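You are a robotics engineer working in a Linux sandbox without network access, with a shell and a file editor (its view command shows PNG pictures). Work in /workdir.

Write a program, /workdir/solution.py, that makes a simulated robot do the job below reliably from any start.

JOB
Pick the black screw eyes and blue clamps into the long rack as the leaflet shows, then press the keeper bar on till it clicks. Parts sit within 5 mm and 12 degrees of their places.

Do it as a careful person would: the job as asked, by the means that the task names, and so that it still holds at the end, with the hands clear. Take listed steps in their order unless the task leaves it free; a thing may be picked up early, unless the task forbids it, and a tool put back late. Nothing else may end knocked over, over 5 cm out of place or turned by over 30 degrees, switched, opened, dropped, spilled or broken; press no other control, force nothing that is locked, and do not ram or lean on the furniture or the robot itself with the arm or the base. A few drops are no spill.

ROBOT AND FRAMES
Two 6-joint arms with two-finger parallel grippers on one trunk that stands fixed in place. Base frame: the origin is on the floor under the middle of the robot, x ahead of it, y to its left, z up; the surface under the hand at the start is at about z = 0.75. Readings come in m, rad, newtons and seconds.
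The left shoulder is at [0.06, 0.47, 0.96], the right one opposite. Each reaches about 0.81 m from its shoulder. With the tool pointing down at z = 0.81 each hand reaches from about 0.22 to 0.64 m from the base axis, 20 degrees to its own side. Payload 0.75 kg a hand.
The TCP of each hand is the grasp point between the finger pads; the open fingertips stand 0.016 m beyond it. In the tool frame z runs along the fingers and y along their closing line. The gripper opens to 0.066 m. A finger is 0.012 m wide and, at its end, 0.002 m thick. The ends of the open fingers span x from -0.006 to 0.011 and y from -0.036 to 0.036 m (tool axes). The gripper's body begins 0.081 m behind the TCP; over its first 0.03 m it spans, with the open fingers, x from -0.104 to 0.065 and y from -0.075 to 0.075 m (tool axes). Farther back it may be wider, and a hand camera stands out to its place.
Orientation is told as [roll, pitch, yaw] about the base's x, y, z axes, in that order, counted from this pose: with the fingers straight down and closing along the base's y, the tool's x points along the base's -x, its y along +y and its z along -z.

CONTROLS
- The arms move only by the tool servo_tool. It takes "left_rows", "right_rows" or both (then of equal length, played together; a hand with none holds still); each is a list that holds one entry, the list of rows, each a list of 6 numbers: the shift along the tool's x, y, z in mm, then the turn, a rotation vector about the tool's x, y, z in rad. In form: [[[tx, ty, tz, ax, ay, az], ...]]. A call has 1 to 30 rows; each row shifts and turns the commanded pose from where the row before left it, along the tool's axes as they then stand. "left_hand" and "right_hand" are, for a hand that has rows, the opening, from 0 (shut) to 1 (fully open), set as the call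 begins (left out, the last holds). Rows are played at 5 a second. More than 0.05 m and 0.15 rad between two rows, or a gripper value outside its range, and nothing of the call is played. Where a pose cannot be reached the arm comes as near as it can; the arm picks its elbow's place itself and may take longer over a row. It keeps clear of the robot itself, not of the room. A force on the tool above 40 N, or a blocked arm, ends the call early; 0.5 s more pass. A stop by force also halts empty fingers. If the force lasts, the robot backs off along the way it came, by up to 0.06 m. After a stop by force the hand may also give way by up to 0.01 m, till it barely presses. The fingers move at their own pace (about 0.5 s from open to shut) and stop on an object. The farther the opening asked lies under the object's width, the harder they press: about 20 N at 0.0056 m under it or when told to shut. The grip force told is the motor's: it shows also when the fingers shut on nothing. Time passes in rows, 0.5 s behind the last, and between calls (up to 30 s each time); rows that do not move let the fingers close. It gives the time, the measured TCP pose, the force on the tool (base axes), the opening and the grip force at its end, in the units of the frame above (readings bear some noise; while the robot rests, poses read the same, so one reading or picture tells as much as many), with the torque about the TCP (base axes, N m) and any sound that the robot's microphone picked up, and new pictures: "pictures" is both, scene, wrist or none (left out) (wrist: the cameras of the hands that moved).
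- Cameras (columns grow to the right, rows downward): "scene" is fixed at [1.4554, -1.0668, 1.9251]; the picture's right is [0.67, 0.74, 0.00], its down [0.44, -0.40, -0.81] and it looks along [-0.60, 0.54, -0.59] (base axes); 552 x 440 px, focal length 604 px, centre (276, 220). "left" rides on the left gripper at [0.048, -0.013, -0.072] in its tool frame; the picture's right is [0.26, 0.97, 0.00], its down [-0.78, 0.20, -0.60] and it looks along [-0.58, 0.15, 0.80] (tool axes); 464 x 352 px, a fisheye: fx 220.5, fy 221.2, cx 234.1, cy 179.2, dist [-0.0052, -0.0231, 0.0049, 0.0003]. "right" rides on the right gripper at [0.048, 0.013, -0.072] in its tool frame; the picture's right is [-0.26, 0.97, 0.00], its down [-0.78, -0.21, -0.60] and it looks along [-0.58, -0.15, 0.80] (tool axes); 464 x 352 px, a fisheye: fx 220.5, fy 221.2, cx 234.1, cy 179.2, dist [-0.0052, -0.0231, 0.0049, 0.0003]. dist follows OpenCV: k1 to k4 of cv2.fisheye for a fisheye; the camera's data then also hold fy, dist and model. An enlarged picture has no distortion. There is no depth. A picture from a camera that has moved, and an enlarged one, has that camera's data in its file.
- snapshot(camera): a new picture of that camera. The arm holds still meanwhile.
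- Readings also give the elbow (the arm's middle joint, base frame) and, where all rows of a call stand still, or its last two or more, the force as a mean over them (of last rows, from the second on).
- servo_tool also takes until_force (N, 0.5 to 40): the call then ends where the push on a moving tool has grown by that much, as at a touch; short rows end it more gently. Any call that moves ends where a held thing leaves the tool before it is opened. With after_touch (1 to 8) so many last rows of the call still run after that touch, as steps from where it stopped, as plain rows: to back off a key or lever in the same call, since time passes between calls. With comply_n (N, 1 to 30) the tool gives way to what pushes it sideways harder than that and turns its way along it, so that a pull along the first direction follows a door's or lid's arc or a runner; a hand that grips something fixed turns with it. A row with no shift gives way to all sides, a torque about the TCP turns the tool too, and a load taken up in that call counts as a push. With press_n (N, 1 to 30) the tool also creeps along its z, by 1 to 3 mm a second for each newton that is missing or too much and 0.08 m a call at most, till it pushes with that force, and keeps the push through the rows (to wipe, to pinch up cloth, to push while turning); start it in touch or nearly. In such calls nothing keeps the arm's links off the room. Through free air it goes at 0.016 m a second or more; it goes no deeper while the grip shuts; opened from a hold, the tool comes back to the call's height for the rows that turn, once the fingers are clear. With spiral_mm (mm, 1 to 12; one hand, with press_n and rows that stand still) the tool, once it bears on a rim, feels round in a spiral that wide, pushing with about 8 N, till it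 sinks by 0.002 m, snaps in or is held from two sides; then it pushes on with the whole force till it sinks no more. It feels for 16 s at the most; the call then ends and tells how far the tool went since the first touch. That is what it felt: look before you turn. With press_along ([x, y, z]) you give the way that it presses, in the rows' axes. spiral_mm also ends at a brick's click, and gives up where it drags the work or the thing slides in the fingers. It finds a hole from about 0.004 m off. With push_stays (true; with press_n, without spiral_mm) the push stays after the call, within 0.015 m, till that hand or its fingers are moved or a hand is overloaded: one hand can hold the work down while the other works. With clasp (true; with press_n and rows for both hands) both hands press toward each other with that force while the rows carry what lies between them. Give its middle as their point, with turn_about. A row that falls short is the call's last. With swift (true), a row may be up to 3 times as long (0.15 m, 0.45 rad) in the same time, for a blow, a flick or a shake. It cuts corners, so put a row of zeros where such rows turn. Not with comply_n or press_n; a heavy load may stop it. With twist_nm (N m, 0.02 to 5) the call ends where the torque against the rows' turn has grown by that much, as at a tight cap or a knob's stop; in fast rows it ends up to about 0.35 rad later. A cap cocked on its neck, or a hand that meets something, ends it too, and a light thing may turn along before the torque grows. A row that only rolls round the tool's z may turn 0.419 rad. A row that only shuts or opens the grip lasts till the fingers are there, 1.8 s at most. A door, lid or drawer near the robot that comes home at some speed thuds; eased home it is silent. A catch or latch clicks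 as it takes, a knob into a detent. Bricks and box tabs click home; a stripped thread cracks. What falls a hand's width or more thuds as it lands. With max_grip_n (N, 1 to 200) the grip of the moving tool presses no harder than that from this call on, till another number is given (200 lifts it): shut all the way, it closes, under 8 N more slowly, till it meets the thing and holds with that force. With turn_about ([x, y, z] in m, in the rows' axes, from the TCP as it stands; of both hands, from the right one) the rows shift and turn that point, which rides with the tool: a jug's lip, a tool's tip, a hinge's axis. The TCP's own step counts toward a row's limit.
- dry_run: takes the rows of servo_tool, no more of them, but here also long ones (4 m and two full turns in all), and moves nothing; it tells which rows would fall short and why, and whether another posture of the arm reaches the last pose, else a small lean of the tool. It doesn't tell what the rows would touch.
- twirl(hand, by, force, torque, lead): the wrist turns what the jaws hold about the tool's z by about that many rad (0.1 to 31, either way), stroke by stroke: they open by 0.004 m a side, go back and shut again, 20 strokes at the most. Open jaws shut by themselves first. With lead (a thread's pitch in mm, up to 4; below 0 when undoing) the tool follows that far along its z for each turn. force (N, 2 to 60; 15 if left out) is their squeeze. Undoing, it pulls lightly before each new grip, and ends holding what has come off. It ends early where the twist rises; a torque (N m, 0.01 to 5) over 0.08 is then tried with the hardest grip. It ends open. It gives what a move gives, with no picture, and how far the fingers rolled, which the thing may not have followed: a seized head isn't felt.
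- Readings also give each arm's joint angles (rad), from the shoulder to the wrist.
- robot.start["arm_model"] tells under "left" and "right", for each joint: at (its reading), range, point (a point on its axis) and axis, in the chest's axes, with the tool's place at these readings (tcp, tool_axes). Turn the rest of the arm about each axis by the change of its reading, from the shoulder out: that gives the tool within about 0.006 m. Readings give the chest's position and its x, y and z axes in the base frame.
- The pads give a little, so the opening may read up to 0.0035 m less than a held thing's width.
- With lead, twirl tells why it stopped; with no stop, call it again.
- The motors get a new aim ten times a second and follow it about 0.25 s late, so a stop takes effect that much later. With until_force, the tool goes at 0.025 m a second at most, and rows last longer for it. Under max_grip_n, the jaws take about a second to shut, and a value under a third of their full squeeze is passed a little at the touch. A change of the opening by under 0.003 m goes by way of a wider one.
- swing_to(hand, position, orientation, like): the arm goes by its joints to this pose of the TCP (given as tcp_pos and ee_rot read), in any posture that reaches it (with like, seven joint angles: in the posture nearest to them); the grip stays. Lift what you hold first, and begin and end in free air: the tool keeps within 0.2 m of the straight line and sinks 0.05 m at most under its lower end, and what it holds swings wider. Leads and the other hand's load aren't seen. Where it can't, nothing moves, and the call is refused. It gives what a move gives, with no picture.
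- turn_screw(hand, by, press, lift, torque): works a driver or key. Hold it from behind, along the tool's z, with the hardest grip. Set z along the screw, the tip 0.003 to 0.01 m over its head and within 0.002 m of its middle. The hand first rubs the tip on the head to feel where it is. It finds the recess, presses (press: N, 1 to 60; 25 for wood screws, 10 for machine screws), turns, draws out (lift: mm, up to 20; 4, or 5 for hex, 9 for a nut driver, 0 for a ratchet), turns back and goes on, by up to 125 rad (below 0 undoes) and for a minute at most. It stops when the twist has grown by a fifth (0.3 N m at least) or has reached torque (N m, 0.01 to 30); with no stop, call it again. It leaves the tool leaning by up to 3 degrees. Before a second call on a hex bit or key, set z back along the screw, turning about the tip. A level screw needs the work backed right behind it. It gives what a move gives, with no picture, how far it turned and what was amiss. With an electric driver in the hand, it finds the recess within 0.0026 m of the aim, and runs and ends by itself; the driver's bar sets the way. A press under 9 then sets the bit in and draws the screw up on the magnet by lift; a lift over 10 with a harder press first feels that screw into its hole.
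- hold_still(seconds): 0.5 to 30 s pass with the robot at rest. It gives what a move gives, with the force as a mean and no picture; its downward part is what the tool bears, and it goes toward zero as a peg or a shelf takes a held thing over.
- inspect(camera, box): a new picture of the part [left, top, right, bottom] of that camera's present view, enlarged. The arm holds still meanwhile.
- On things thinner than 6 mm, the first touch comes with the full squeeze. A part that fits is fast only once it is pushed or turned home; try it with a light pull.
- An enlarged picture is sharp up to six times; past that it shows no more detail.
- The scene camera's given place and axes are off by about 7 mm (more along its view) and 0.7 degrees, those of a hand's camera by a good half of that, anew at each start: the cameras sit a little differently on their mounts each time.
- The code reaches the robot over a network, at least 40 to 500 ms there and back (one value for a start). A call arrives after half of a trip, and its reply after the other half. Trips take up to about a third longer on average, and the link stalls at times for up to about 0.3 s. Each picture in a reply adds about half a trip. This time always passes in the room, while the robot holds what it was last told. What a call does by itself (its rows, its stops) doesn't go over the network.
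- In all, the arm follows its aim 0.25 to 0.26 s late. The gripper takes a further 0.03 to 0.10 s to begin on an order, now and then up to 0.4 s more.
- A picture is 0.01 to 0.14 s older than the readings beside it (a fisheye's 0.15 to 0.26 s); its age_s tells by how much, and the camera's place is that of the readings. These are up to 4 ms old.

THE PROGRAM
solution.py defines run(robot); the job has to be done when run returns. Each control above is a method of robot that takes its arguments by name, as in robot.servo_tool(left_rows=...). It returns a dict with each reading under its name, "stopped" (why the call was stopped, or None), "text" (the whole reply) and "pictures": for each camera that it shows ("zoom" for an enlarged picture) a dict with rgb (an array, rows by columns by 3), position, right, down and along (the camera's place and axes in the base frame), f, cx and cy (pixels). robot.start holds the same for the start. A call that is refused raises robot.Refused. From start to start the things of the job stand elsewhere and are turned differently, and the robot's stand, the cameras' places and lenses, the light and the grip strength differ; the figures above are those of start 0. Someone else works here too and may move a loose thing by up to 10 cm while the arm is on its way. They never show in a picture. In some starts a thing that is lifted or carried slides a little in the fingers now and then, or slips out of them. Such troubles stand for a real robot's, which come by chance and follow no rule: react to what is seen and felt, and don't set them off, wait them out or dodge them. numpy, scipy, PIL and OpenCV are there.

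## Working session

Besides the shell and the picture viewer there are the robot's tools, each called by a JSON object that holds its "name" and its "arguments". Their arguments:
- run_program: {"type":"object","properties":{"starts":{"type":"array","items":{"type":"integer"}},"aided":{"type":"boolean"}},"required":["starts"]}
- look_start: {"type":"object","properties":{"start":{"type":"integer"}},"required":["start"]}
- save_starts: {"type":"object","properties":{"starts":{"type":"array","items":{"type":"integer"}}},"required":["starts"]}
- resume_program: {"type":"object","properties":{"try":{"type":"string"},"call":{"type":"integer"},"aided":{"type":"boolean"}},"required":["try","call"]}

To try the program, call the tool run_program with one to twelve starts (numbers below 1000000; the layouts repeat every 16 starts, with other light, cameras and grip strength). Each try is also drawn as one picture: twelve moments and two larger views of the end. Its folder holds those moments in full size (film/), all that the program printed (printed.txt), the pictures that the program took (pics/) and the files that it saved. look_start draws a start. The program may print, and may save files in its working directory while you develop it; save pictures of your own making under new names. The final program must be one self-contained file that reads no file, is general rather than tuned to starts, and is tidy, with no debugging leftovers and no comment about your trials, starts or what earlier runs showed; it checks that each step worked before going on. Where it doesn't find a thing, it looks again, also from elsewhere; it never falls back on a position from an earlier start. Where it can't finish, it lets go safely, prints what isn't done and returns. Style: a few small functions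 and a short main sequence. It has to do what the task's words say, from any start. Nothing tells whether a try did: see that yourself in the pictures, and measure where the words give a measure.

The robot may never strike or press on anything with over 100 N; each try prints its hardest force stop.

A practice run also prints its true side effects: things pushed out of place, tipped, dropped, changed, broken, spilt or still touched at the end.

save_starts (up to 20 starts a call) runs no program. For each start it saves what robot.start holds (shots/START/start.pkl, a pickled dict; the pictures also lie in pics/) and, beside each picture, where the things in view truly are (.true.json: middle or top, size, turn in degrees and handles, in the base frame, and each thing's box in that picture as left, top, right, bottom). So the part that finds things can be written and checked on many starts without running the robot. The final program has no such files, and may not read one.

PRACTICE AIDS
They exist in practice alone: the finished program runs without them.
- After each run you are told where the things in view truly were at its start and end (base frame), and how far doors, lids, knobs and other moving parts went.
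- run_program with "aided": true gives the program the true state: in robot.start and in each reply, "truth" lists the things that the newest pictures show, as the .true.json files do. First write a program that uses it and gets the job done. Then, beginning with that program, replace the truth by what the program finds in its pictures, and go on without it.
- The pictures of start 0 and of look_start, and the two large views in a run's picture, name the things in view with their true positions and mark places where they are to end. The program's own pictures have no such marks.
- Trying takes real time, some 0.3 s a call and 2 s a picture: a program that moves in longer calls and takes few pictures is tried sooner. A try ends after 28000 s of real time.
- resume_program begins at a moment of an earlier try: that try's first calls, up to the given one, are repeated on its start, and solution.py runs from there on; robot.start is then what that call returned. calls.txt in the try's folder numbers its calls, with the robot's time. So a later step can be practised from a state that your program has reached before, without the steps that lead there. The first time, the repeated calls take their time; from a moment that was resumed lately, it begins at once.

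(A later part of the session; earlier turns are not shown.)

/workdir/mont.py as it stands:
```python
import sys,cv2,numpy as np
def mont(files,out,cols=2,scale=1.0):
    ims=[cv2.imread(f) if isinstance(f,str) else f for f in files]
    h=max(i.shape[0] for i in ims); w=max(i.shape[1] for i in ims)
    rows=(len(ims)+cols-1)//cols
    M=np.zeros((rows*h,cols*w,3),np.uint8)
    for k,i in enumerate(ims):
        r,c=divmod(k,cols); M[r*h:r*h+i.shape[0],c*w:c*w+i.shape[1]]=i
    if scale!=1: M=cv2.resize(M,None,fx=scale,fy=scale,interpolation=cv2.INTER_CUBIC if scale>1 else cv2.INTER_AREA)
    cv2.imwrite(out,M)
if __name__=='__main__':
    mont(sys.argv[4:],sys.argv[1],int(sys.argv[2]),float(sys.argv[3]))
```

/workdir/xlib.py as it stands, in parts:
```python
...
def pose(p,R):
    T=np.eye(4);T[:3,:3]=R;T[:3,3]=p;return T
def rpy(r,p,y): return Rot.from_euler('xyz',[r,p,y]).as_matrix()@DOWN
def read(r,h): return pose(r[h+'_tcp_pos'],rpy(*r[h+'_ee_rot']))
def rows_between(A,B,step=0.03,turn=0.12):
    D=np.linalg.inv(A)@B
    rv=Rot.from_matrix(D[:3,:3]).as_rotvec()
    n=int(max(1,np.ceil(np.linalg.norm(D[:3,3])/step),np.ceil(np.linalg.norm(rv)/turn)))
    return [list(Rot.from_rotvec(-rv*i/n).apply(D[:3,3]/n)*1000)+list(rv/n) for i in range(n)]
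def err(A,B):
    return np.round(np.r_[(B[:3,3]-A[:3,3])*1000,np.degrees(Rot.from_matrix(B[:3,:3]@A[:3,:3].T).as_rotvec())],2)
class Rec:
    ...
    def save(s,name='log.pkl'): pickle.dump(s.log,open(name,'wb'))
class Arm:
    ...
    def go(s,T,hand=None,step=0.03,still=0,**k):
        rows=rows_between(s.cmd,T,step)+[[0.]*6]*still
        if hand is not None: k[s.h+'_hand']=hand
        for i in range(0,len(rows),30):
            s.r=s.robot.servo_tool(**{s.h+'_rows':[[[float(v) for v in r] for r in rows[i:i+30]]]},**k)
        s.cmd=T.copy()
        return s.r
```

View /workdir/tmp/a.png

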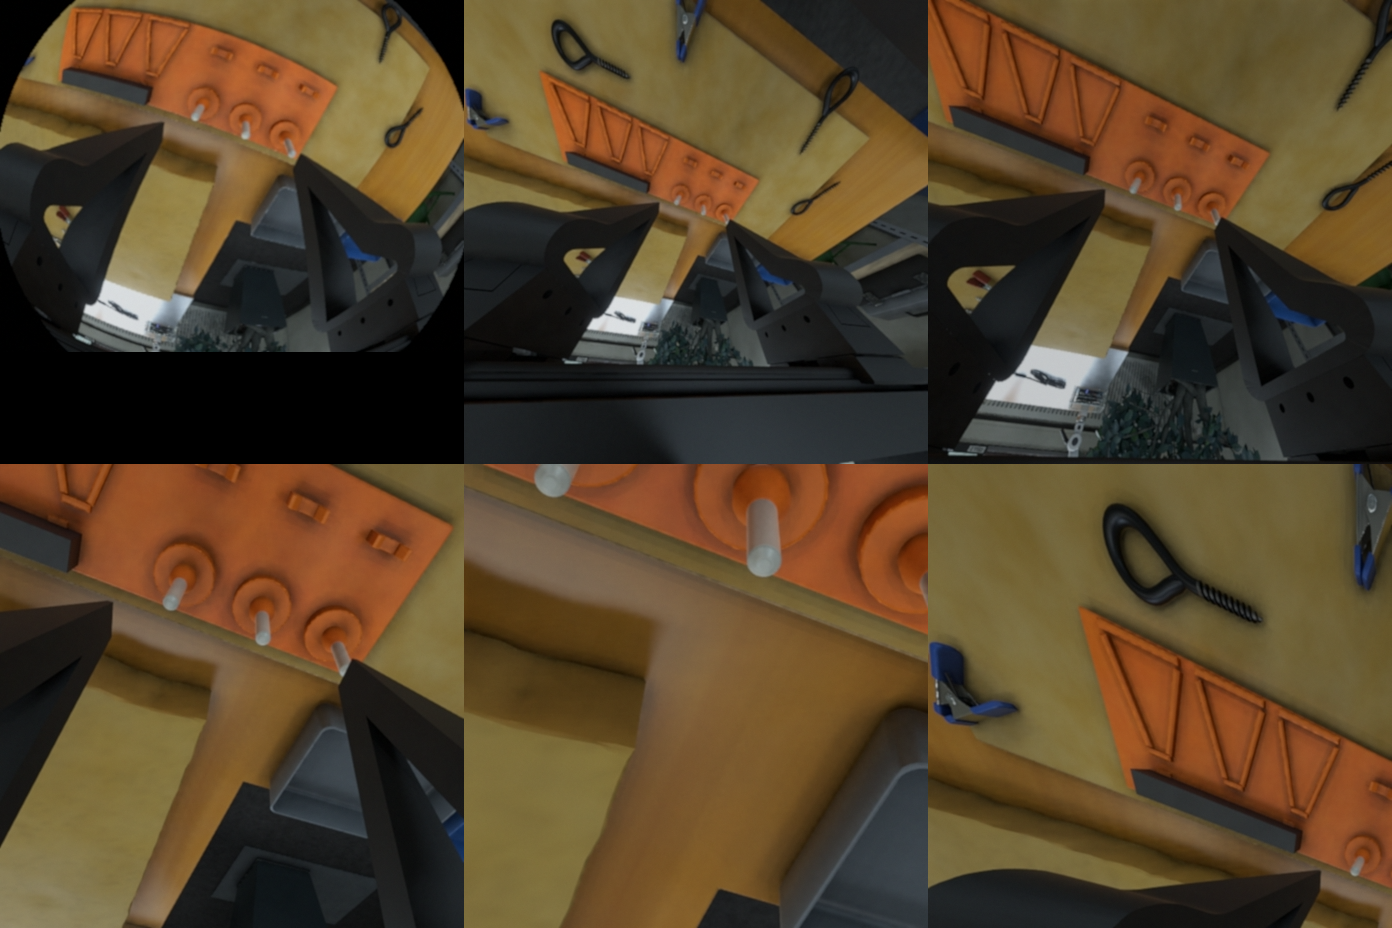

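```bash
cd /workdir; cat >> xlib.py <<'EOF'
J=[0,1,3,4,5,6]
class Kin:
    def __init__(s,start,h):
        m=start['arm_model'][h]; C=np.array(start['chest axes']).T; c=np.array(start['chest position'])
        s.at=np.array(m['at'])[J]; s.rng=np.array(m['range'])[J]
        s.pt=np.array(m['point'])[J]@C.T+c; s.ax=np.array(m['axis'])[J]@C.T; s.ax/=np.linalg.norm(s.ax,axis=1)[:,None]
        s.T0=pose(C@m['tcp']+c,Rot.from_matrix(C@np.array(m['tool_axes']).T).as_matrix())
    def fk(s,q,jac=False):
        T=np.eye(4);A=[];P=[]
        Rs=Rot.from_rotvec(s.ax*(q-s.at)[:,None]).as_matrix()
        for R,p,a in zip(Rs,s.pt,s.ax):
            A.append(T[:3,:3]@a);P.append(T[:3,:3]@p+T[:3,3])
            T=T@pose(p-R@p,R)
        T=T@s.T0
        if not jac: return T
        A=np.array(A);P=np.array(P)
        return T,np.c_[np.cross(A,T[:3,3]-P),A].T
    def ik(s,G,q):
        q=np.array(q,float)
        for i in range(50):
            T,Jm=s.fk(q,True)
            e=np.r_[G[:3,3]-T[:3,3],Rot.from_matrix(G[:3,:3]@T[:3,:3].T).as_rotvec()]
            if np.abs(e).max()<1e-6: break
            d=np.linalg.solve(Jm.T@Jm+1e-5*np.eye(6),Jm.T@e)
            q+=d*min(1,0.4/np.abs(d).max())
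        return q
def joints(r,h): return np.array(r[h+'_joint angles'])[J]
EOF
python3 - <<'EOF'
from xlib import *
np.set_printoptions(suppress=True,linewidth=200,precision=4)
log=pickle.load(open('runs/005_start0/log.pkl','rb'))
st=log[0][2]; K=Kin(st,'left'); cmd=read(st,'left')
for n,k,r in log[1:]:
    if n!='servo_tool': continue
    for row in k['left_rows'][0]: cmd=cmd@pose(np.array(row[:3])/1000,Rot.from_rotvec(row[3:]).as_matrix())
    q=joints(r,'left'); qc=K.ik(cmd,q); qm=K.ik(read(r,'left'),q)
    print(err(K.fk(q),read(r,'left')),np.round((qc-qm)*1000,1))
for i in range(0,16,3):
    s=pickle.load(open(f'shots/{i}/start.pkl','rb'))
    for h in ['left','right']:
        K=Kin(s,h); print(i,h,np.linalg.norm(np.diff(K.pt,axis=0),axis=1),np.linalg.norm(K.T0[:3,3]-K.pt[4]),K.pt[1], err(Kin(st,h).fk(K.at),K.T0))
        p=s['pictures'][h]; T=read(s,h); C=pose(p['position'],np.c_[p['right'],p['down'],p['along']]); X=np.linalg.inv(T)@C
        print('     ',X[:3,3],Rot.from_matrix(X[:3,:3]).as_rotvec(),p['f'],p['fy'],p['cx'],p['cy'],p['dist'],p['rgb'].shape)
EOF
```

```text
[-0.37 -0.6  -0.23 -0.02  0.02 -0.11] [ 8.3  8.5  9.3  2.1 -7.7  5.4]
[-0.17  0.07  0.15 -0.09  0.04  0.01] [ 8.4  6.1  8.2  0.7 -5.8  6.2]
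[-0.37  0.07 -0.05 -0.04  0.04  0.01] [ 7.8  5.9  7.8  1.6 -5.8  5.1]
[ 0.11 -0.32  0.34 -0.12 -0.02  0.01] [ 6.5  5.9  4.1  1.  -4.3  4.1]
[-0.41  0.44 -0.28  0.05  0.07 -0.04] [ 4.9  7.1  0.4  0.4 -4.   2.8]
[-0.22  0.11 -0.54  0.07  0.07 -0.04] [ 2.9  5.8 -1.6  0.8 -4.8  0.6]
[ 0.06  0.06  0.04  0.04  0.01 -0.04] [ 1.6  4.9 -4.2  1.1 -4.1 -0.9]
[ 0.15  0.08  0.28 -0.07  0.01 -0.04] [ 1.   5.1 -5.3 -0.6 -2.  -0.8]
[ 0.23 -0.2   0.28 -0.15 -0.08 -0.04] [-0.9  3.8 -5.6 -0.6 -0.4 -2.7]
[ 0.08 -0.09  0.11 -0.11 -0.15 -0.04] [-0.   2.2 -2.6  0.8 -0.2 -2.4]
[ 0.18 -0.19  0.11 -0.11 -0.15 -0.04] [ 1.5 -0.5  1.5  0.8 -1.7 -0.9]
[-0.03  0.07  0.11 -0.04 -0.06 -0.04] [ 3.1 -3.   5.4  0.8 -3.   0.8]
[ 0.07 -0.13  0.11 -0.04 -0.06 -0.04] [ 4.4 -5.9  9.9  0.8 -4.6  2.1]
[-0.33  0.12  0.01  0.04  0.03 -0.04] [ 5.8 -8.1 12.9  0.9 -5.5  3.5]
[-0.04  0.12  0.37 -0.03 -0.08 -0.1 ] [ 5.7 -9.2 11.   1.1 -5.2  3.2]
[ 0.24  0.23  0.51 -0.11 -0.05 -0.04] [  4.1 -11.1  12.4  -0.3  -6.3   2.2]
[-0.22  0.27  0.18  0.05 -0.01 -0.04] [  0.9 -13.7  14.2   1.4  -6.7  -1.7]
[ 0.1   0.2  -0.27  0.01 -0.01 -0.04] [ -0.4 -14.8  10.3   1.   -5.4  -2.8]
[-0.1   0.3  -0.37  0.01 -0.01 -0.04] [ -2.3 -16.2  12.1   1.   -5.7  -4.7]
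[-0.19  0.02  0.01  0.13 -0.01 -0.04] [ -5.6 -16.7  11.2   2.6  -5.7  -8.7]
[ 0.07 -0.03 -0.32  0.09 -0.    0.02] [ -6.8 -17.6  11.5   2.   -5.8  -7.6]
[ 0.07  0.07 -0.22  0.09 -0.    0.02] [ -4.8 -15.4   8.5   2.   -5.   -5.6]
[ 0.07  0.17 -0.22  0.09 -0.    0.02] [ -2.8 -13.3   5.3   2.   -3.9  -3.6]
[ 0.07  0.17 -0.12  0.09 -0.06  0.02] [ -1.2 -10.8   1.8   2.7  -2.2  -2.3]
[ 0.07  0.17 -0.02  0.09 -0.06  0.02] [ 0.6 -8.8 -0.9  2.7 -1.5 -0.5]
[ 0.18  0.01  0.17  0.02 -0.09  0.02] [ 2.6 -6.4 -3.9  2.  -1.7  1.8]
[-0.02  0.48 -0.07  0.02 -0.09 -0.04] [ 5.  -3.5 -7.2  2.  -1.2  4.2]
[ 0.13  0.25  0.13  0.04 -0.13 -0.04] [ 4.5 -5.2 -7.6  2.8  0.2  3.3]
[ 0.39  0.05  0.35 -0.07 -0.15 -0.04] [ 5.1 -6.3 -7.6  1.4 -0.1  4.6]
[ 0.29 -0.05  0.55 -0.07 -0.15 -0.04] [ 4.8 -7.4 -9.   1.4  2.3  4.2]
[-0.2   0.03 -0.21  0.04 -0.03 -0.04] [ 4.  -9.2 -9.1  1.7  1.4  3.4]
[-0.39  0.14 -0.36  0.08 -0.01 -0.05] [  3.8 -10.6  -9.1   1.9   0.    3.1]
[ 0.01 -0.14 -0.01 -0.03 -0.01 -0.04] [  4.7 -12.2  -4.1   0.3  -2.1   4.6]
[-0.29  0.07 -0.35  0.04 -0.03 -0.04] [  4.  -10.5  -2.3   1.6  -4.1   3.4]
[-0.3  -0.17 -0.14  0.06 -0.06 -0.04] [ 3.3 -9.2  0.1  2.2 -5.7  2.4]
[-0.26 -0.28 -0.03  0.05  0.01 -0.04] [ 3.6 -8.6  3.2  1.2 -7.3  3.1]
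[-0.47 -0.07  0.17  0.03 -0.04 -0.04] [ 3.5 -5.4  2.8  1.5 -5.1  2.9]
[-0.43 -0.09  0.18  0.03 -0.08 -0.04] [ 3.3 -3.8  4.   2.  -4.3  2.5]
[-0.34 -0.33  0.38  0.1   0.01 -0.04] [ 3.  -4.   8.7  2.  -8.8  2.2]
0 left [0.048  0.3059 0.2    0.1    0.1047] 0.19974230898835627 [0.0601 0.47   0.96  ] [0. 0. 0. 0. 0. 0.]
      [ 0.0482 -0.0123 -0.0726] [-0.5458 -0.4189  1.2658] 220.5 221.2 234.1 179.2 [-0.0052 -0.0231  0.0049  0.0003] (352, 464, 3)
0 right [0.0481 0.3059 0.2    0.1    0.1047] 0.19973885450757947 [ 0.0601 -0.47    0.96  ] [0. 0. 0. 0. 0. 0.]
      [ 0.0488  0.0126 -0.0731] [-0.4478 -0.5809  1.7599] 220.5 221.2 234.1 179.2 [-0.0052 -0.0231  0.0049  0.0003] (352, 464, 3)
3 left [0.048  0.3059 0.2    0.1001 0.1047] 0.19973968058609184 [0.0601 0.47   0.96  ] [-0.02 -0.03  0.07 -0.   -0.   -0.01]
      [ 0.0483 -0.0129 -0.0727] [-0.5424 -0.418   1.2634] 220.5 221.2 234.1 179.2 [-0.0052 -0.0231  0.0049  0.0003] (352, 464, 3)
3 right [0.0481 0.3058 0.2    0.1    0.1047] 0.1997572026258728 [ 0.0599 -0.47    0.96  ] [-0.18 -0.01 -0.04 -0.   -0.   -0.01]
      [ 0.0479  0.0125 -0.0732] [-0.4466 -0.5818  1.7581] 220.5 221.2 234.1 179.2 [-0.0052 -0.0231  0.0049  0.0003] (352, 464, 3)
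6 left [0.048  0.3059 0.1999 0.1    0.1047] 0.19973670168499327 [0.06   0.4701 0.9601] [-0.09  0.15  0.21 -0.   -0.01  0.  ]
      [ 0.0483 -0.013  -0.0727] [-0.5433 -0.418   1.2643] 220.5 221.2 234.1 179.2 [-0.0052 -0.0231  0.0049  0.0003] (352, 464, 3)
6 right [0.0481 0.3059 0.2    0.1    0.1047] 0.1997410573717882 [ 0.06   -0.4699  0.9601] [-0.08  0.16  0.12  0.   -0.    0.  ]
      [ 0.0493  0.0133 -0.0719] [-0.4465 -0.5815  1.7597] 220.5 221.2 234.1 179.2 [-0.0052 -0.0231  0.0049  0.0003] (352, 464, 3)
9 left [0.048  0.3059 0.2    0.0999 0.1047] 0.1997475907238933 [0.06   0.47   0.9601] [-0.01  0.11  0.09 -0.   -0.    0.01]
      [ 0.0488 -0.0126 -0.0726] [-0.5435 -0.4186  1.2645] 220.5 221.2 234.1 179.2 [-0.0052 -0.0231  0.0049  0.0003] (352, 464, 3)
9 right [0.0481 0.3059 0.2    0.0999 0.1047] 0.19975069461706507 [ 0.06   -0.47    0.9601] [-0.14  0.04  0.01 -0.01  0.01  0.  ]
      [ 0.0486  0.0118 -0.0734] [-0.448  -0.5833  1.7588] 220.5 221.2 234.1 179.2 [-0.0052 -0.0231  0.0049  0.0003] (352, 464, 3)
12 left [0.048  0.3058 0.2    0.1    0.1047] 0.19974909261370874 [0.0598 0.4701 0.96  ] [-0.29  0.19  0.05 -0.    0.    0.  ]
      [ 0.0483 -0.0122 -0.073 ] [-0.5436 -0.4188  1.2639] 220.5 221.2 234.1 179.2 [-0.0052 -0.0231  0.0049  0.0003] (352, 464, 3)
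12 right [0.0481 0.3058 0.2    0.1    0.1047] 0.19975207132843453 [ 0.0598 -0.4699  0.96  ] [-0.32  0.16 -0.13 -0.01  0.    0.  ]
      [ 0.0493  0.0125 -0.0737] [-0.4476 -0.5847  1.7595] 220.5 221.2 234.1 179.2 [-0.0052 -0.0231  0.0049  0.0003] (352, 464, 3)
15 left [0.0481 0.3058 0.2    0.1    0.1047] 0.19975029411944226 [0.06   0.47   0.9601] [-0.19  0.02  0.11  0.   -0.   -0.  ]
      [ 0.0479 -0.0124 -0.0726] [-0.5441 -0.4189  1.265 ] 220.5 221.2 234.1 179.2 [-0.0052 -0.0231  0.0049  0.0003] (352, 464, 3)
15 right [0.048  0.3059 0.2    0.1    0.1048] 0.19975329784724857 [ 0.0598 -0.47    0.9601] [-0.19 -0.03  0.14 -0.   -0.   -0.01]
      [ 0.0476  0.0126 -0.0717] [-0.4466 -0.5823  1.7596] 220.5 221.2 234.1 179.2 [-0.0052 -0.0231  0.0049  0.0003] (352, 464, 3)
```

```bash
cd /workdir; cat > e2.py <<'EOF'
def path(A,poses,**k):
    rows=[];c=A.cmd
    for P in poses: rows+=rows_between(c,P,0.045,0.14); c=P
    for i in range(0,len(rows),30):
        A.r=A.robot.servo_tool(**{A.h+'_rows':[[[float(v) for v in r] for r in rows[i:i+30]]]},**k)
    A.cmd=c
def run(robot):
    np.set_printoptions(suppress=True,linewidth=200,precision=4)
    robot=Rec(robot)
    out=open('out.txt','w')
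    def P(*a): print(*a,file=out,flush=True)
    for c in [(245,243),(280,262),(320,295),(345,315),(322,241),(242,190),(280,191),(384,254),(432,352)]:
        robot.inspect(camera='scene',box=[c[0]-46,c[1]-36,c[0]+46,c[1]+36])
    rng=np.random.default_rng(0)
    for h,sg in (('left',1),('right',-1)):
        A=Arm(robot,h); K=Kin(robot.start,h)
        T=pose([0.42,0.07*sg,0.88],rpy(0,0,0))
        A.go(T); q0=K.ik(T,joints(A.r,h))
        robot.inspect(camera=h,box=[58,10,406,270])
        for i,s in enumerate(list(range(1,9))+list(range(7,-9,-1))+list(range(-7,1))):
            qc=q0+0.005*s*np.array([1,-1,1,1,1,1])
            A.go(K.fk(qc)); qm=K.ik(A.T,qc); P(h,s,np.round((qc-qm)*1000,1),np.round((qm-q0)*1000,1))
            if i%2 and h=='left': robot.inspect(camera=h,box=[58,10,406,270])
        for amps in ([],[30,-25,20,-15,10,-5],[30,30,-25,-25,20,20,-16,-16,13,13,-10,-10,7,7,-4,-4],[40,-37,34,-31,28,-25,22,-20,18,-16,14,-12,10,-8,6,-4,2]):
            for t in range(4):
                qc=q0+rng.normal(0,0.02,6)
                path(A,[K.fk(qc)]+[K.fk(qc+a*0.001*np.array([0.7,-1,1,0.5,0.5,0.5])) for a in amps]+[K.fk(qc)])
                qm=K.ik(A.T,qc); P(h,len(amps),np.round((qc-qm)*1000,1),err(A.cmd,A.T),A.r['time'])
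        A.go(read(robot.start,h))
    robot.save()
EOF
cat xlib.py e2.py > solution.py
```

```text
(no output)
```

{"name": "run_program", "arguments": {"starts": [14], "aided": true}}

```text
start 14: the program ran to its end; ended at 174 s after 127 calls; force stops 0; side effects: none; picture: runs/006_start14/film.png
truly, at the start (base frame, m): peg rack middle [0.421, 0.005, 0.789], turned -89.0 degrees; black screw eye middle [0.339, 0.288, 0.763], turned -88.0 degrees; black screw eye middle [0.414, 0.281, 0.764], turned 109.0 degrees; black screw eye middle [0.319, -0.006, 0.764], turned 60.0 degrees; blue spring clamp middle [0.267, -0.175, 0.767], turned 88.0 degrees; blue spring clamp middle [0.273, 0.083, 0.767], turned -148.0 degrees; blue spring clamp middle [0.341, -0.228, 0.767], turned -47.0 degrees; keeper bar middle [0.459, -0.075, 0.775], turned -89.0 degrees; clamp lever middle [0.33, -0.24, 0.767], turned to -0.0 degrees (shut 0.0, open 27.0); clamp lever middle [0.283, -0.174, 0.767], turned to -0.0 degrees (shut 0.0, open 27.0); clamp lever middle [0.264, 0.096, 0.767], turned to -0.0 degrees (shut 0.0, open 27.0); test pad middle [0.373, 0.004, 0.755], turned -89.0 degrees; rack leaflet middle [0.383, -0.575, 0.883], turned -85.0 degrees; screw eye middle [0.696, -0.267, 0.793], turned -75.0 degrees; spring clamp middle [0.697, -0.16, 0.796], turned 60.0 degrees; clamp lever middle [0.712, -0.167, 0.796], turned to -0.0 degrees (shut 0.0, open 27.0)
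truly, at the end (base frame, m): peg rack middle [0.421, 0.005, 0.789], turned -89.0 degrees; black screw eye middle [0.339, 0.288, 0.763], turned -88.0 degrees; black screw eye middle [0.414, 0.281, 0.764], turned 109.0 degrees; black screw eye middle [0.319, -0.006, 0.764], turned 60.0 degrees; blue spring clamp middle [0.267, -0.175, 0.767], turned 88.0 degrees; blue spring clamp middle [0.273, 0.083, 0.767], turned -148.0 degrees; blue spring clamp middle [0.341, -0.228, 0.767], turned -47.0 degrees; keeper bar middle [0.459, -0.075, 0.775], turned -89.0 degrees; clamp lever middle [0.33, -0.24, 0.767], turned to -0.0 degrees (shut 0.0, open 27.0); clamp lever middle [0.283, -0.174, 0.767], turned to -0.0 degrees (shut 0.0, open 27.0); clamp lever middle [0.264, 0.096, 0.767], turned to -0.0 degrees (shut 0.0, open 27.0); test pad middle [0.373, 0.004, 0.755], turned -89.0 degrees; rack leaflet middle [0.383, -0.575, 0.883], turned -85.0 degrees; screw eye middle [0.696, -0.267, 0.793], turned -75.0 degrees; spring clamp middle [0.697, -0.16, 0.796], turned 60.0 degrees; clamp lever middle [0.712, -0.167, 0.796], turned to -0.0 degrees (shut 0.0, open 27.0)
truly, parts that move: clamp lever turns from 0 (shut) to 27 (open) degrees: -0 at the start, -0 to -0 on the way, -0 at the end; clamp lever turns from 0 (shut) to 27 (open) degrees: -0 at the start, -0 to -0 on the way, -0 at the end; clamp lever turns from 0 (shut) to 27 (open) degrees: -0 at the start, -0 to -0 on the way, -0 at the end; clamp lever turns from 0 (shut) to 27 (open) degrees: -0 at the start, -0 to -0 on the way, -0 at the end
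```

```bash
cd /workdir; cat runs/006*/out.txt | awk 'NR<=48 || NR>80';  P=runs/006_start14/pics;  python3 mont.py tmp/a.png 3 1 $(ls $P/*zoom*.png | head -9)
```

```text
left 1 [ 2.4 -1.5  0.5  1.  -0.2 -1.7] [ 2.6 -3.5  4.5  4.   5.2  6.7]
left 2 [ 7.6 -6.4  6.5  0.5 -3.6  4.6] [ 2.4 -3.6  3.5  9.5 13.6  5.4]
left 3 [ 4.6 -9.7  7.5  2.8 -2.5  2.2] [10.4 -5.3  7.5 12.2 17.5 12.8]
left 4 [  7.7 -15.3  11.1  -0.4  -9.2   5. ] [12.3 -4.7  8.9 20.4 29.2 15. ]
left 5 [  4.5 -21.   12.9   4.6  -5.1   1.9] [20.5 -4.  12.1 20.4 30.1 23.1]
left 6 [  7.  -18.3   4.1  -0.9   2.5   6.6] [ 23.  -11.7  25.9  30.9  27.5  23.4]
left 7 [  6.4 -20.6   6.6   0.2 -11.3   7. ] [ 28.6 -14.4  28.4  34.8  46.3  28. ]
left 8 [  6.1 -20.2   6.5  -1.3  -0.9   5.8] [ 33.9 -19.8  33.5  41.3  40.9  34.2]
left 7 [  1.5 -15.9   6.3  -7.4 -14.9   1.2] [ 33.5 -19.1  28.7  42.4  49.9  33.8]
left 6 [ -3.9 -10.3   1.1  -2.4  -5.5  -4.1] [ 33.9 -19.7  28.9  32.4  35.5  34.1]
left 5 [-5.1 -5.  -4.6 -3.8 -4.9 -4. ] [ 30.1 -20.   29.6  28.8  29.9  29. ]
left 4 [-5.1  0.5 -4.2 -8.  -8.9 -4.5] [ 25.1 -20.5  24.2  28.   28.9  24.5]
left 3 [ -5.9  -2.3   4.3  -8.5 -10.8  -4.3] [ 20.9 -12.7  10.7  23.5  25.8  19.3]
left 2 [ -4.7   2.7  -0.9 -10.6  -6.7  -4.6] [ 14.7 -12.7  10.9  20.6  16.7  14.6]
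left 1 [-7.4  4.4 -3.4 -4.2 -3.9 -7.5] [12.4 -9.4  8.4  9.2  8.9 12.5]
left 0 [ -8.6  -0.7   2.9  -6.5 -13.1  -9.3] [ 8.6  0.7 -2.9  6.5 13.1  9.3]
left -1 [-4.9  0.5 -2.3 -9.  -9.4 -7.1] [-0.1  4.5 -2.7  4.   4.4  2.1]
left -2 [ -4.2   3.1  -4.1 -12.9  -8.9   1.4] [ -5.8   6.9  -5.9   2.9  -1.1 -11.4]
left -3 [-7.8  2.2 -5.1 -6.8 -7.4 -2.6] [ -7.2  12.8  -9.9  -8.2  -7.6 -12.4]
left -4 [ -6.8   1.5  -1.4  -9.5 -10.6  -4.1] [-13.2  18.5 -18.6 -10.5  -9.4 -15.9]
left -5 [-7.5  2.4 -3.1 -6.3 -7.2 -4.6] [-17.5  22.6 -21.9 -18.7 -17.8 -20.4]
left -6 [-5.6 -0.7  2.4 -9.2 -9.6 -3.1] [-24.4  30.7 -32.4 -20.8 -20.4 -26.9]
left -7 [-6.1  0.8  1.  -4.  -7.6 -4. ] [-28.9  34.2 -36.  -31.  -27.4 -31. ]
left -8 [ -5.1  -3.6   5.3  -9.2 -12.3  -3. ] [-34.9  43.6 -45.3 -30.8 -27.7 -37. ]
left -7 [-0.7 -9.  11.1 -6.2 -5.6 -0.1] [-34.3  44.  -46.1 -28.8 -29.4 -34.9]
left -6 [  4.9 -13.5  11.5  -7.2  -3.6   6.8] [-34.9  43.5 -41.5 -22.8 -26.4 -36.8]
left -5 [  5.8 -18.5   7.1  -3.7   0.9   9.9] [-30.8  43.5 -32.1 -21.3 -25.9 -34.9]
left -4 [  4.9 -25.1  10.1  -5.5  -8.2   6.7] [-24.9  45.1 -30.1 -14.5 -11.8 -26.7]
left -3 [  3.8 -27.7  13.   -1.3  -4.3   5.7] [-18.8  42.7 -28.  -13.7 -10.7 -20.7]
left -2 [  4.2 -29.9  16.3  -0.1  -3.8   7. ] [-14.2  39.9 -26.3  -9.9  -6.2 -17. ]
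left -1 [  3.5 -26.5  10.4   0.3  -0.4   7.4] [ -8.5  31.5 -15.4  -5.3  -4.6 -12.4]
left 0 [  6.  -26.5  10.8  -0.1  -0.6   3.1] [ -6.   26.5 -10.8   0.1   0.6  -3.1]
left 0 [  5.8 -25.5   9.8   2.6  -3.2   7.5] [  2.5    2.61 -10.87   0.9    0.62  -0.13] 39.6
left 0 [  2.4  -3.2 -10.6  -4.5   1.7   0.3] [-1.51  2.38 -4.86  0.37  0.64  0.17] 41.0
left 0 [ -1.3 -22.4 -14.6  -2.7   3.4  -3.8] [ -4.33   2.59 -16.57   1.26   1.47   0.17] 42.1
left 0 [-7.4  1.3  2.2  1.2  1.7 -0.8] [-2.16 -3.24  1.32 -0.18 -0.24 -0.39] 43.2
left 6 [-0.9 -7.   3.8 -5.3 -4.7  0.7] [-1.48 -0.61 -2.73  0.15  0.52 -0.03] 45.5
left 6 [ 0.8 -8.1  6.1 -4.5 -2.2 -1.8] [ 0.03 -0.68 -2.6   0.01  0.35  0.2 ] 47.8
left 6 [ -0.5  -8.5  11.8  -6.9 -11.5  -0.2] [-1.09 -1.2  -1.1   0.08  0.61  0.05] 50.1
left 6 [-0.1 -8.7  9.  -4.5 -7.2 -1.4] [-0.59 -0.76 -1.99  0.14  0.44  0.14] 52.4
left 16 [ -0.7 -13.6   3.7  -4.5  -2.6   2.3] [-1.48 -0.14 -6.19  0.39  0.65 -0.1 ] 56.7
left 16 [  0.8 -12.9   9.1  -7.9  -4.    0.2] [-0.46 -1.15 -4.25  0.02  0.63  0.13] 61.0
left 16 [  0.5 -12.3   6.   -4.5  -2.1   5. ] [-0.34 -0.57 -4.79  0.18  0.52 -0.2 ] 65.3
left 16 [ -3.6 -17.7   9.9  -4.9  -9.   -2.2] [-2.71 -1.17 -6.6   0.57  0.82  0.02] 69.6
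left 17 [ -1.7 -10.9   4.4  -2.3  -2.   -1.8] [-1.13 -0.79 -4.55  0.28  0.41  0.04] 74.3
left 17 [ -2.  -16.7   5.   -2.5  -3.2   1.4] [-1.83 -0.25 -7.51  0.54  0.68 -0.15] 79.0
left 17 [  0.9 -10.2   3.4  -5.3   2.3   0.5] [-0.06 -0.7  -4.48 -0.02  0.39  0.1 ] 83.7
left 17 [-0.7 -9.1  7.2 -6.3 -4.2  0. ] [-1.05 -1.27 -2.82  0.02  0.49  0.04] 88.4
right 0 [  5.5 -26.5   0.8   1.3  -6.7   6.1] [  0.36  -4.49 -14.16  -1.44   1.19   0.04] 123.2
right 0 [ -1.3 -28.4  20.3   3.9 -14.1  -2.1] [ 0.24  0.19 -9.3  -1.09  0.69 -0.02] 124.3
right 0 [-3.   0.4  1.8  3.3 -1.3 -3.2] [-0.55  0.87  0.75 -0.09 -0.17  0.03] 125.4
right 0 [ -2.6 -23.6  17.1   5.6  -3.8   2.1] [ 1.01  1.54 -7.63 -0.65  0.16  0.34] 126.5
right 6 [-1.2 -8.7 11.1  3.4 -8.2  0.6] [ 0.39  0.39 -1.45 -0.38  0.08  0.13] 128.8
right 6 [  1.2 -12.3  15.8  -0.5  -7.4   2.8] [ 1.52  0.8  -2.06 -0.15  0.18  0.08] 131.1
right 6 [  1.8 -11.4  16.    4.8 -12.2  -4.2] [ 1.93 -0.64 -1.44 -0.51  0.08 -0.27] 133.4
right 6 [ -1.7 -11.8  14.6   0.7  -8.2   1.4] [ 0.3   1.39 -2.11 -0.24  0.19  0.19] 135.7
right 16 [ -2.  -14.4   6.3   0.1  -2.3   1.4] [-0.71  0.82 -6.05 -0.45  0.39  0.2 ] 140.0
right 16 [  0.9 -10.5   3.9   1.5  -0.7   0.5] [ 0.59 -0.49 -4.52 -0.37  0.22 -0.  ] 144.3
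right 16 [  1.  -12.8  15.7   5.6 -12.3  -2.6] [ 1.65 -0.63 -2.26 -0.61  0.11 -0.18] 148.6
right 16 [ -1.1 -12.1   9.5   3.2  -8.7   2.3] [-0.12 -0.22 -3.63 -0.59  0.31  0.24] 152.9
right 17 [  1.1 -18.2   8.2   3.1  -2.2  -0.7] [ 0.91 -0.76 -7.32 -0.65  0.32 -0.06] 157.6
right 17 [ -1.  -15.    9.4   0.5  -5.2  -1. ] [-0.15  0.49 -5.46 -0.48  0.39  0.01] 162.3
right 17 [ -2.5 -10.6  15.2   2.5 -11.   -3.3] [ 0.    1.31 -1.23 -0.36  0.14 -0.02] 167.0
right 17 [ -2.8 -13.2  14.4   2.8 -10.5   3.6] [-0.37  1.07 -2.96 -0.5   0.25  0.4 ] 171.7
```

View /workdir/tmp/a.png

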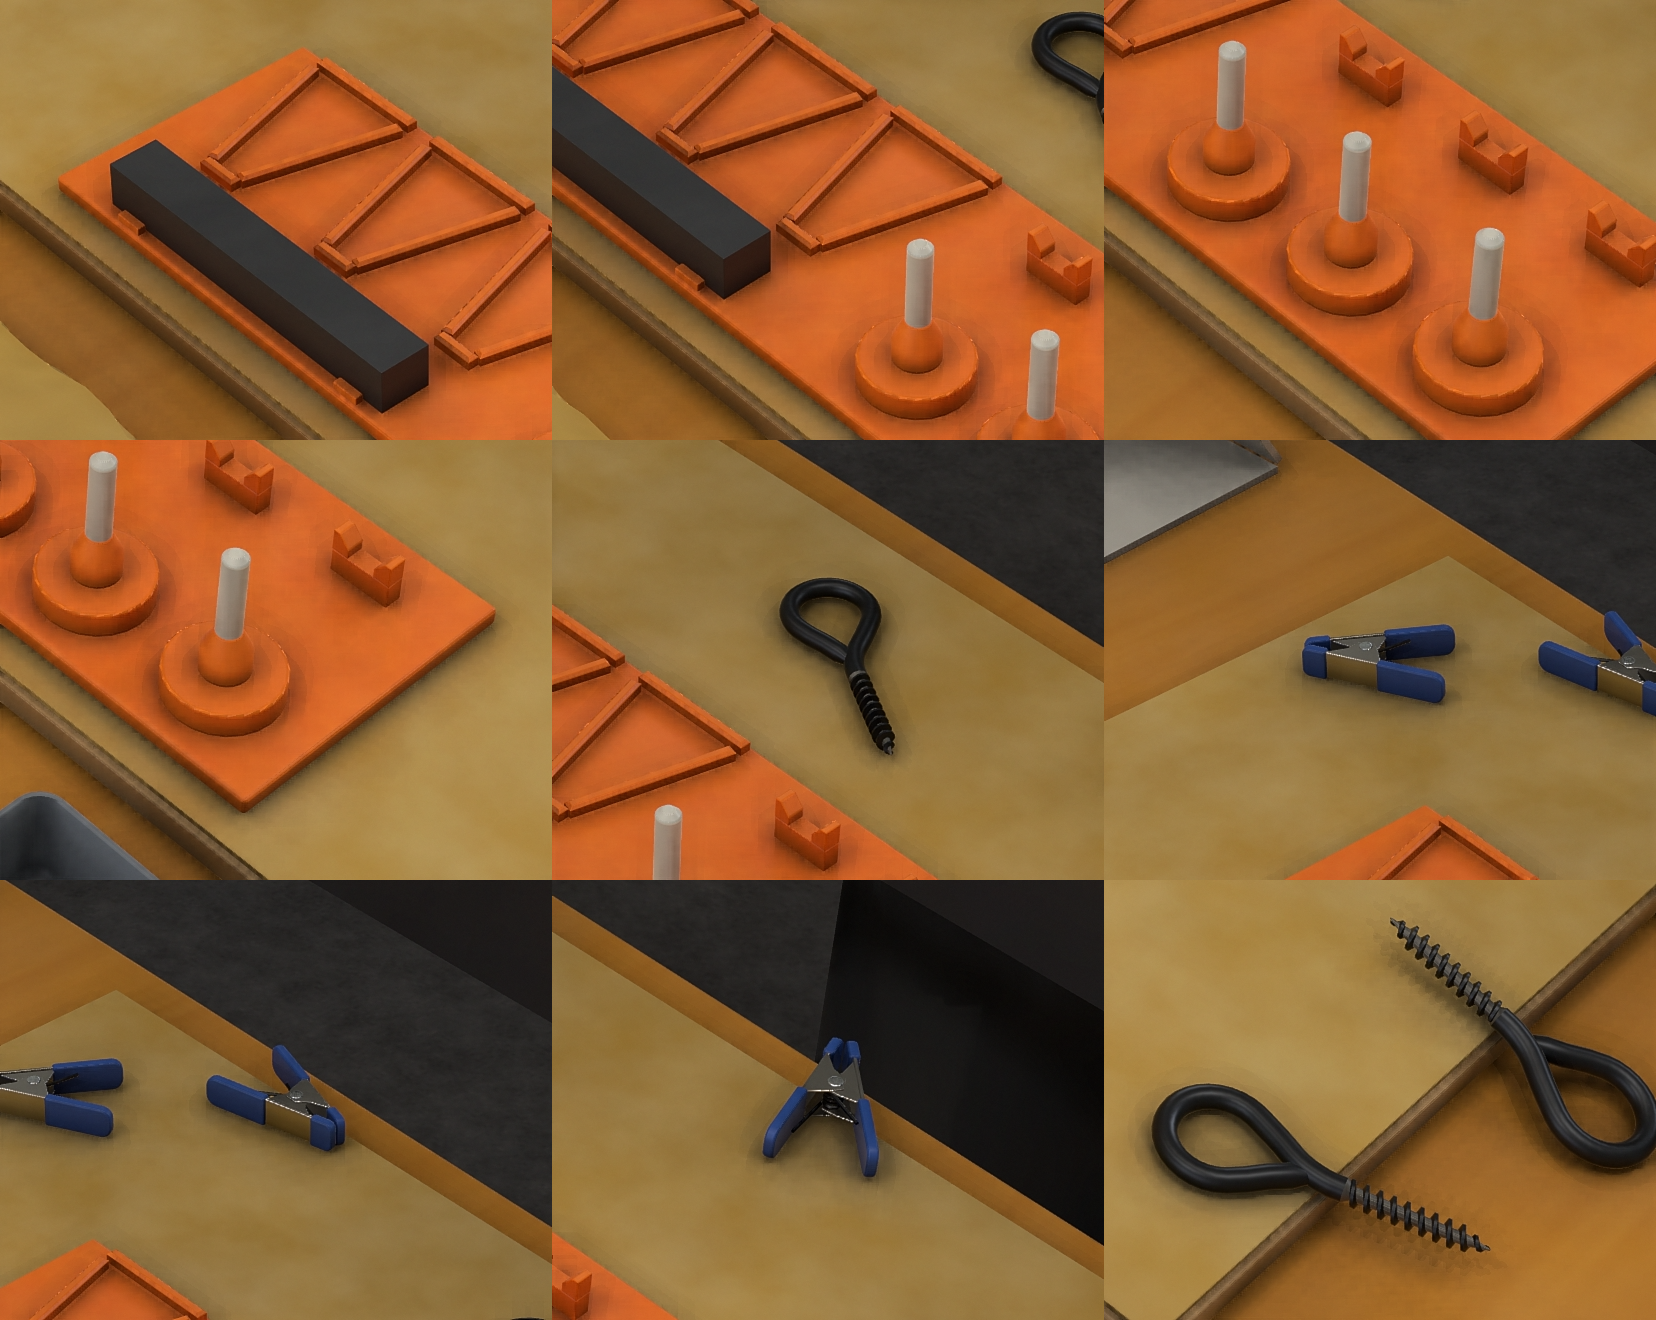

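```bash
cd /workdir; cat > an1.py <<'EOF'
from xlib import *
import cv2
from scipy.optimize import least_squares
np.set_printoptions(suppress=True,linewidth=200,precision=4)
log=pickle.load(open('runs/006_start14/log.pkl','rb'))
Z=[r['pictures']['zoom'] for n,k,r in log if n=='inspect']
def cam(p): return pose(p['position'],Rot.from_matrix(np.c_[p['right'],p['down'],p['along']]).as_matrix())
def proj(p,T,X):
    Y=np.atleast_2d(X)@T[:3,:3].T+T[:3,3]
    return Y[:,:2]/Y[:,2:]*p['f']+[p['cx'],p['cy']]
def back(p,T,uv,z):
    Ti=np.linalg.inv(T); d=Ti[:3,:3]@np.r_[(uv[0]-p['cx'])/p['f'],(uv[1]-p['cy'])/p['f'],1]
    return Ti[:3,3]+d*(z-Ti[2,3])/d[2]
# rack frame: origin plate top centre, x away from robot, y left
W=pose([0.421,0.005,0.767],Rot.from_euler('z',1,degrees=True).as_matrix())
T0=np.linalg.inv(cam(Z[0]))@W
obs=[(0,(58,180),(.05,-.165,0)),(0,(305,47),(-.05,-.165,0)),(3,(245,802-440),(.05,.165,0)),(3,(496,612-440),(-.05,.165,0))]
def mk(x): return pose([0,0,0],Rot.from_rotvec(x[3:]).as_matrix())@T0@pose(x[:3],np.eye(3))
def f(x): return np.r_[np.concatenate([proj(Z[i],mk(x),np.array(X))[0]-uv for i,uv,X in obs]),x[:3]/0.01,x[3:]/0.012]
s=least_squares(f,np.zeros(6)); T=mk(s.x)
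def rect(i,z,x0,x1,y0,y1,sc=8,T=T,grid=10):
    xs=np.arange(x1,x0,-1/sc);ys=np.arange(y1,y0,-1/sc)
    X,Y=np.meshgrid(xs,ys,indexing='ij')
    uv=proj(Z[i],T,np.c_[X.ravel(),Y.ravel(),np.full(X.size,z)]/1000).reshape(*X.shape,2).astype(np.float32)
    im=cv2.remap(Z[i]['rgb'][...,::-1].copy(),uv[...,0],uv[...,1],cv2.INTER_CUBIC)
    o=im.copy()
    for x in range(int(np.ceil(x0/grid))*grid,int(x1)+1,grid):
        r=int((x1-x)*sc); cv2.line(o,(0,r),(im.shape[1],r),(255,255,255),1); cv2.putText(o,str(x),(0,r-2),0,0.45,(255,255,255),1);cv2.putText(im,str(x),(0,r-2),0,0.45,(255,255,255),1)
    for y in range(int(np.ceil(y0/grid))*grid,int(y1)+1,grid):
        c=int((y1-y)*sc); cv2.line(o,(c,0),(c,im.shape[0]),(255,255,255),1); cv2.putText(o,str(y),(c+2,12),0,0.45,(255,255,255),1);cv2.putText(im,str(y),(c+2,12),0,0.45,(255,255,255),1)
    return cv2.addWeighted(im,0.65,o,0.35,0)
if __name__=='__main__':
    print(s.x,s.fun)
    st=log[0][2]; K=Kin(st,'left'); n0=0
    for n,k,r in log[1:30]:
        if n=='servo_tool': print(r['left_joint angles'],err(K.fk(joints(r,'left')),read(r,'left')))
    for uv in [(128,46),(253,137),(385,233)]:
        print('peg top',back(Z[2],T,uv,0.0495)*1000)
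    for z in (6,7,8,9): print(z,'disc',back(Z[2],T,(246,257),z/1000)*1000,back(Z[2],T,(183,256),z/1000)*1000)
    for uv in [(110,164),(155,140),(381,374),(429,347)]: print('bar',back(Z[0],T,uv,0.016)*1000)
    from mont import mont
    mont([rect(1,3,-55,30,-110,10,7),rect(2,8,-45,45,25,145,7)],'tmp/a.png',2)
EOF
python3 an1.py
```

```text
[ 0.0022  0.0003  0.0025  0.0089 -0.0121  0.0027] [ 0.4568 -1.3327 -0.343   1.4318 -0.2614  1.2385  0.1677 -1.3383  0.2214  0.0305  0.2542  0.7377 -1.0098  0.2246]
[0.84, 0.728, 0.0, 1.058, 0.002, 1.367, 0.845] [ 0.21 -0.16  0.49 -0.02 -0.07 -0.06]
[0.84, 0.73, 0.0, 1.056, 0.005, 1.363, 0.843] [ 0.17 -0.1   0.59 -0.02 -0.05  0.02]
[0.841, 0.73, 0.0, 1.056, 0.009, 1.372, 0.843] [ 0.65 -0.16  0.86 -0.14 -0.04  0.03]
[0.848, 0.73, 0.0, 1.056, 0.014, 1.379, 0.85] [ 0.42  0.02  0.62 -0.09 -0.17 -0.03]
[0.85, 0.73, 0.0, 1.059, 0.021, 1.388, 0.852] [ 0.16 -0.01  0.81 -0.07 -0.06  0.  ]
[0.859, 0.73, 0.0, 1.063, 0.021, 1.389, 0.859] [ 0.61  0.14  0.64 -0.08 -0.07  0.11]
[0.862, 0.721, 0.0, 1.075, 0.031, 1.386, 0.86] [ 0.32  0.73 -0.52  0.05  0.08  0.1 ]
[0.867, 0.719, 0.0, 1.08, 0.035, 1.403, 0.866] [ 0.31  0.26  0.54 -0.01  0.03 -0.01]
[0.871, 0.714, 0.0, 1.084, 0.044, 1.4, 0.869] [ 0.31 -0.01  0.42  0.02 -0.15  0.07]
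[0.871, 0.714, 0.0, 1.08, 0.042, 1.407, 0.871] [-0.17 -0.12  0.33 -0.02  0.06 -0.02]
[0.871, 0.714, 0.0, 1.08, 0.033, 1.393, 0.871] [-0.13 -0.14  0.54 -0.01 -0.01 -0.03]
[0.867, 0.712, 0.0, 1.08, 0.03, 1.389, 0.867] [-0.12 -0.14 -0.56  0.04 -0.01 -0.11]
[0.864, 0.712, 0.0, 1.073, 0.028, 1.389, 0.862] [ 0.37  0.5  -0.75  0.    0.05  0.04]
peg top [25.3391 39.3744 49.5   ]
peg top [25.3099 86.6713 49.5   ]
peg top [ 25.256  133.6677  49.5   ]
6 disc [25.9903 87.8963  6.    ] [38.4108 76.2688  6.    ]
7 disc [26.7184 88.5408  7.    ] [39.1204 76.9305  7.    ]
8 disc [27.4465 89.1853  8.    ] [39.8301 77.5923  8.    ]
9 disc [28.1746 89.8298  9.    ] [40.5398 78.254   9.    ]
bar [  45.0531 -144.0159   16.    ]
bar [  27.6129 -144.0484   16.    ]
bar [ 45.4852 -18.6623  16.    ]
bar [ 27.7843 -18.0217  16.    ]
```

View /workdir/tmp/a.png

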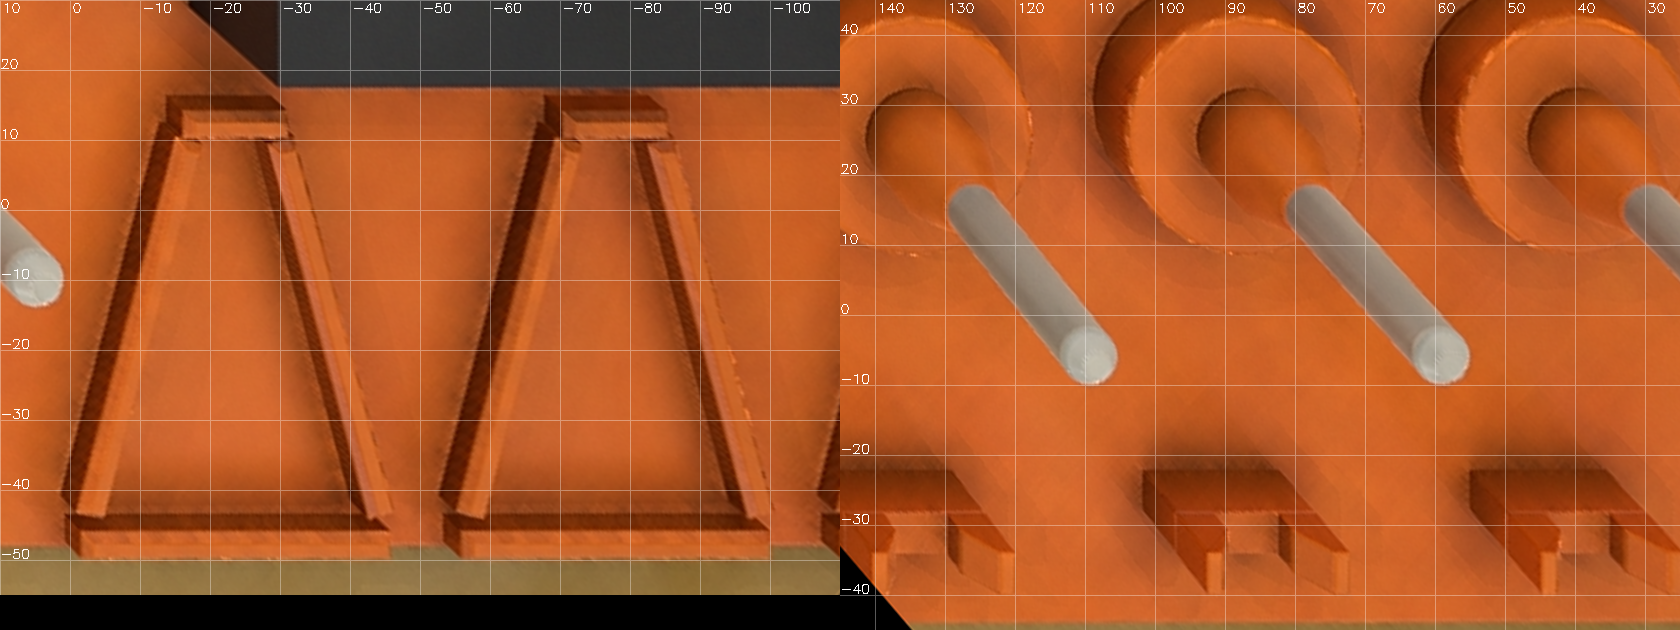

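```bash
cd /workdir
cat > e3.py <<'EOF'
def run(robot):
    robot=Rec(robot)
    rng=np.random.default_rng(0)
    rack=np.array([t for t in robot.start['truth'] if t['name']=='peg rack'][0]['centre'])
    arms={h:Arm(robot,h) for h in ('left','right')}
    park={'left':pose([0.3,0.45,1.05],rpy(0,0,0)),'right':pose([0.2,-0.27,1.08],rpy(0,0,0.6))}
    arms['right'].go(park['right'])
    for h,sg in (('left',1),('right',-1)):
        A=arms[h]; K=Kin(robot.start,h); q=joints(A.r,h); n=0
        A.go(pose([0.35,0.1*sg,1.03],rpy(0,0.2,0)),still=1)
        robot.inspect(camera=h,box=[0,0,464,352])
        while n<24:
            p=np.array([rng.uniform(0.3,0.55),rng.uniform(-0.15,0.35),rng.uniform(0.86,0.98)])
            T=pose(p,Rot.from_rotvec(np.r_[rng.normal(0,0.2,2),0]).as_matrix()@rpy(0,0,rng.uniform(-2.2,2.2)))
            qn=K.ik(T,q)
            if np.abs(err(K.fk(qn),T)).max()>0.1 or (qn<K.rng[:,0]+0.1).any() or (qn>K.rng[:,1]-0.1).any() or qn[2]<0.4: continue
            d=T[:3,:3].T@(rack-p)-[0.048,0,-0.072]; d/=np.linalg.norm(d)
            if d@[-0.2,0,0.98]<0.85 or abs(qn[5]-q[5])>2.2: continue
            A.go(T,still=2); q=qn; n+=1
            robot.inspect(camera=h,box=[30,0,434,260])
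        A.go(pose([rack[0]-0.1,rack[1]+0.0,0.86],rpy(0,0,sg*-1.5)),still=1)
        for o in (1,0.6,0.3,0.1,0):
            A.go(A.cmd,hand=o,still=4)
            robot.inspect(camera=h,box=[100,60,368,300])
        A.go(pose([0.35,0.1*sg,1.03],rpy(0,0,0)),hand=1)
        A.go(park[h])
    robot.save()
EOF
cat xlib.py e3.py > solution.py
```

```text
(no output)
```

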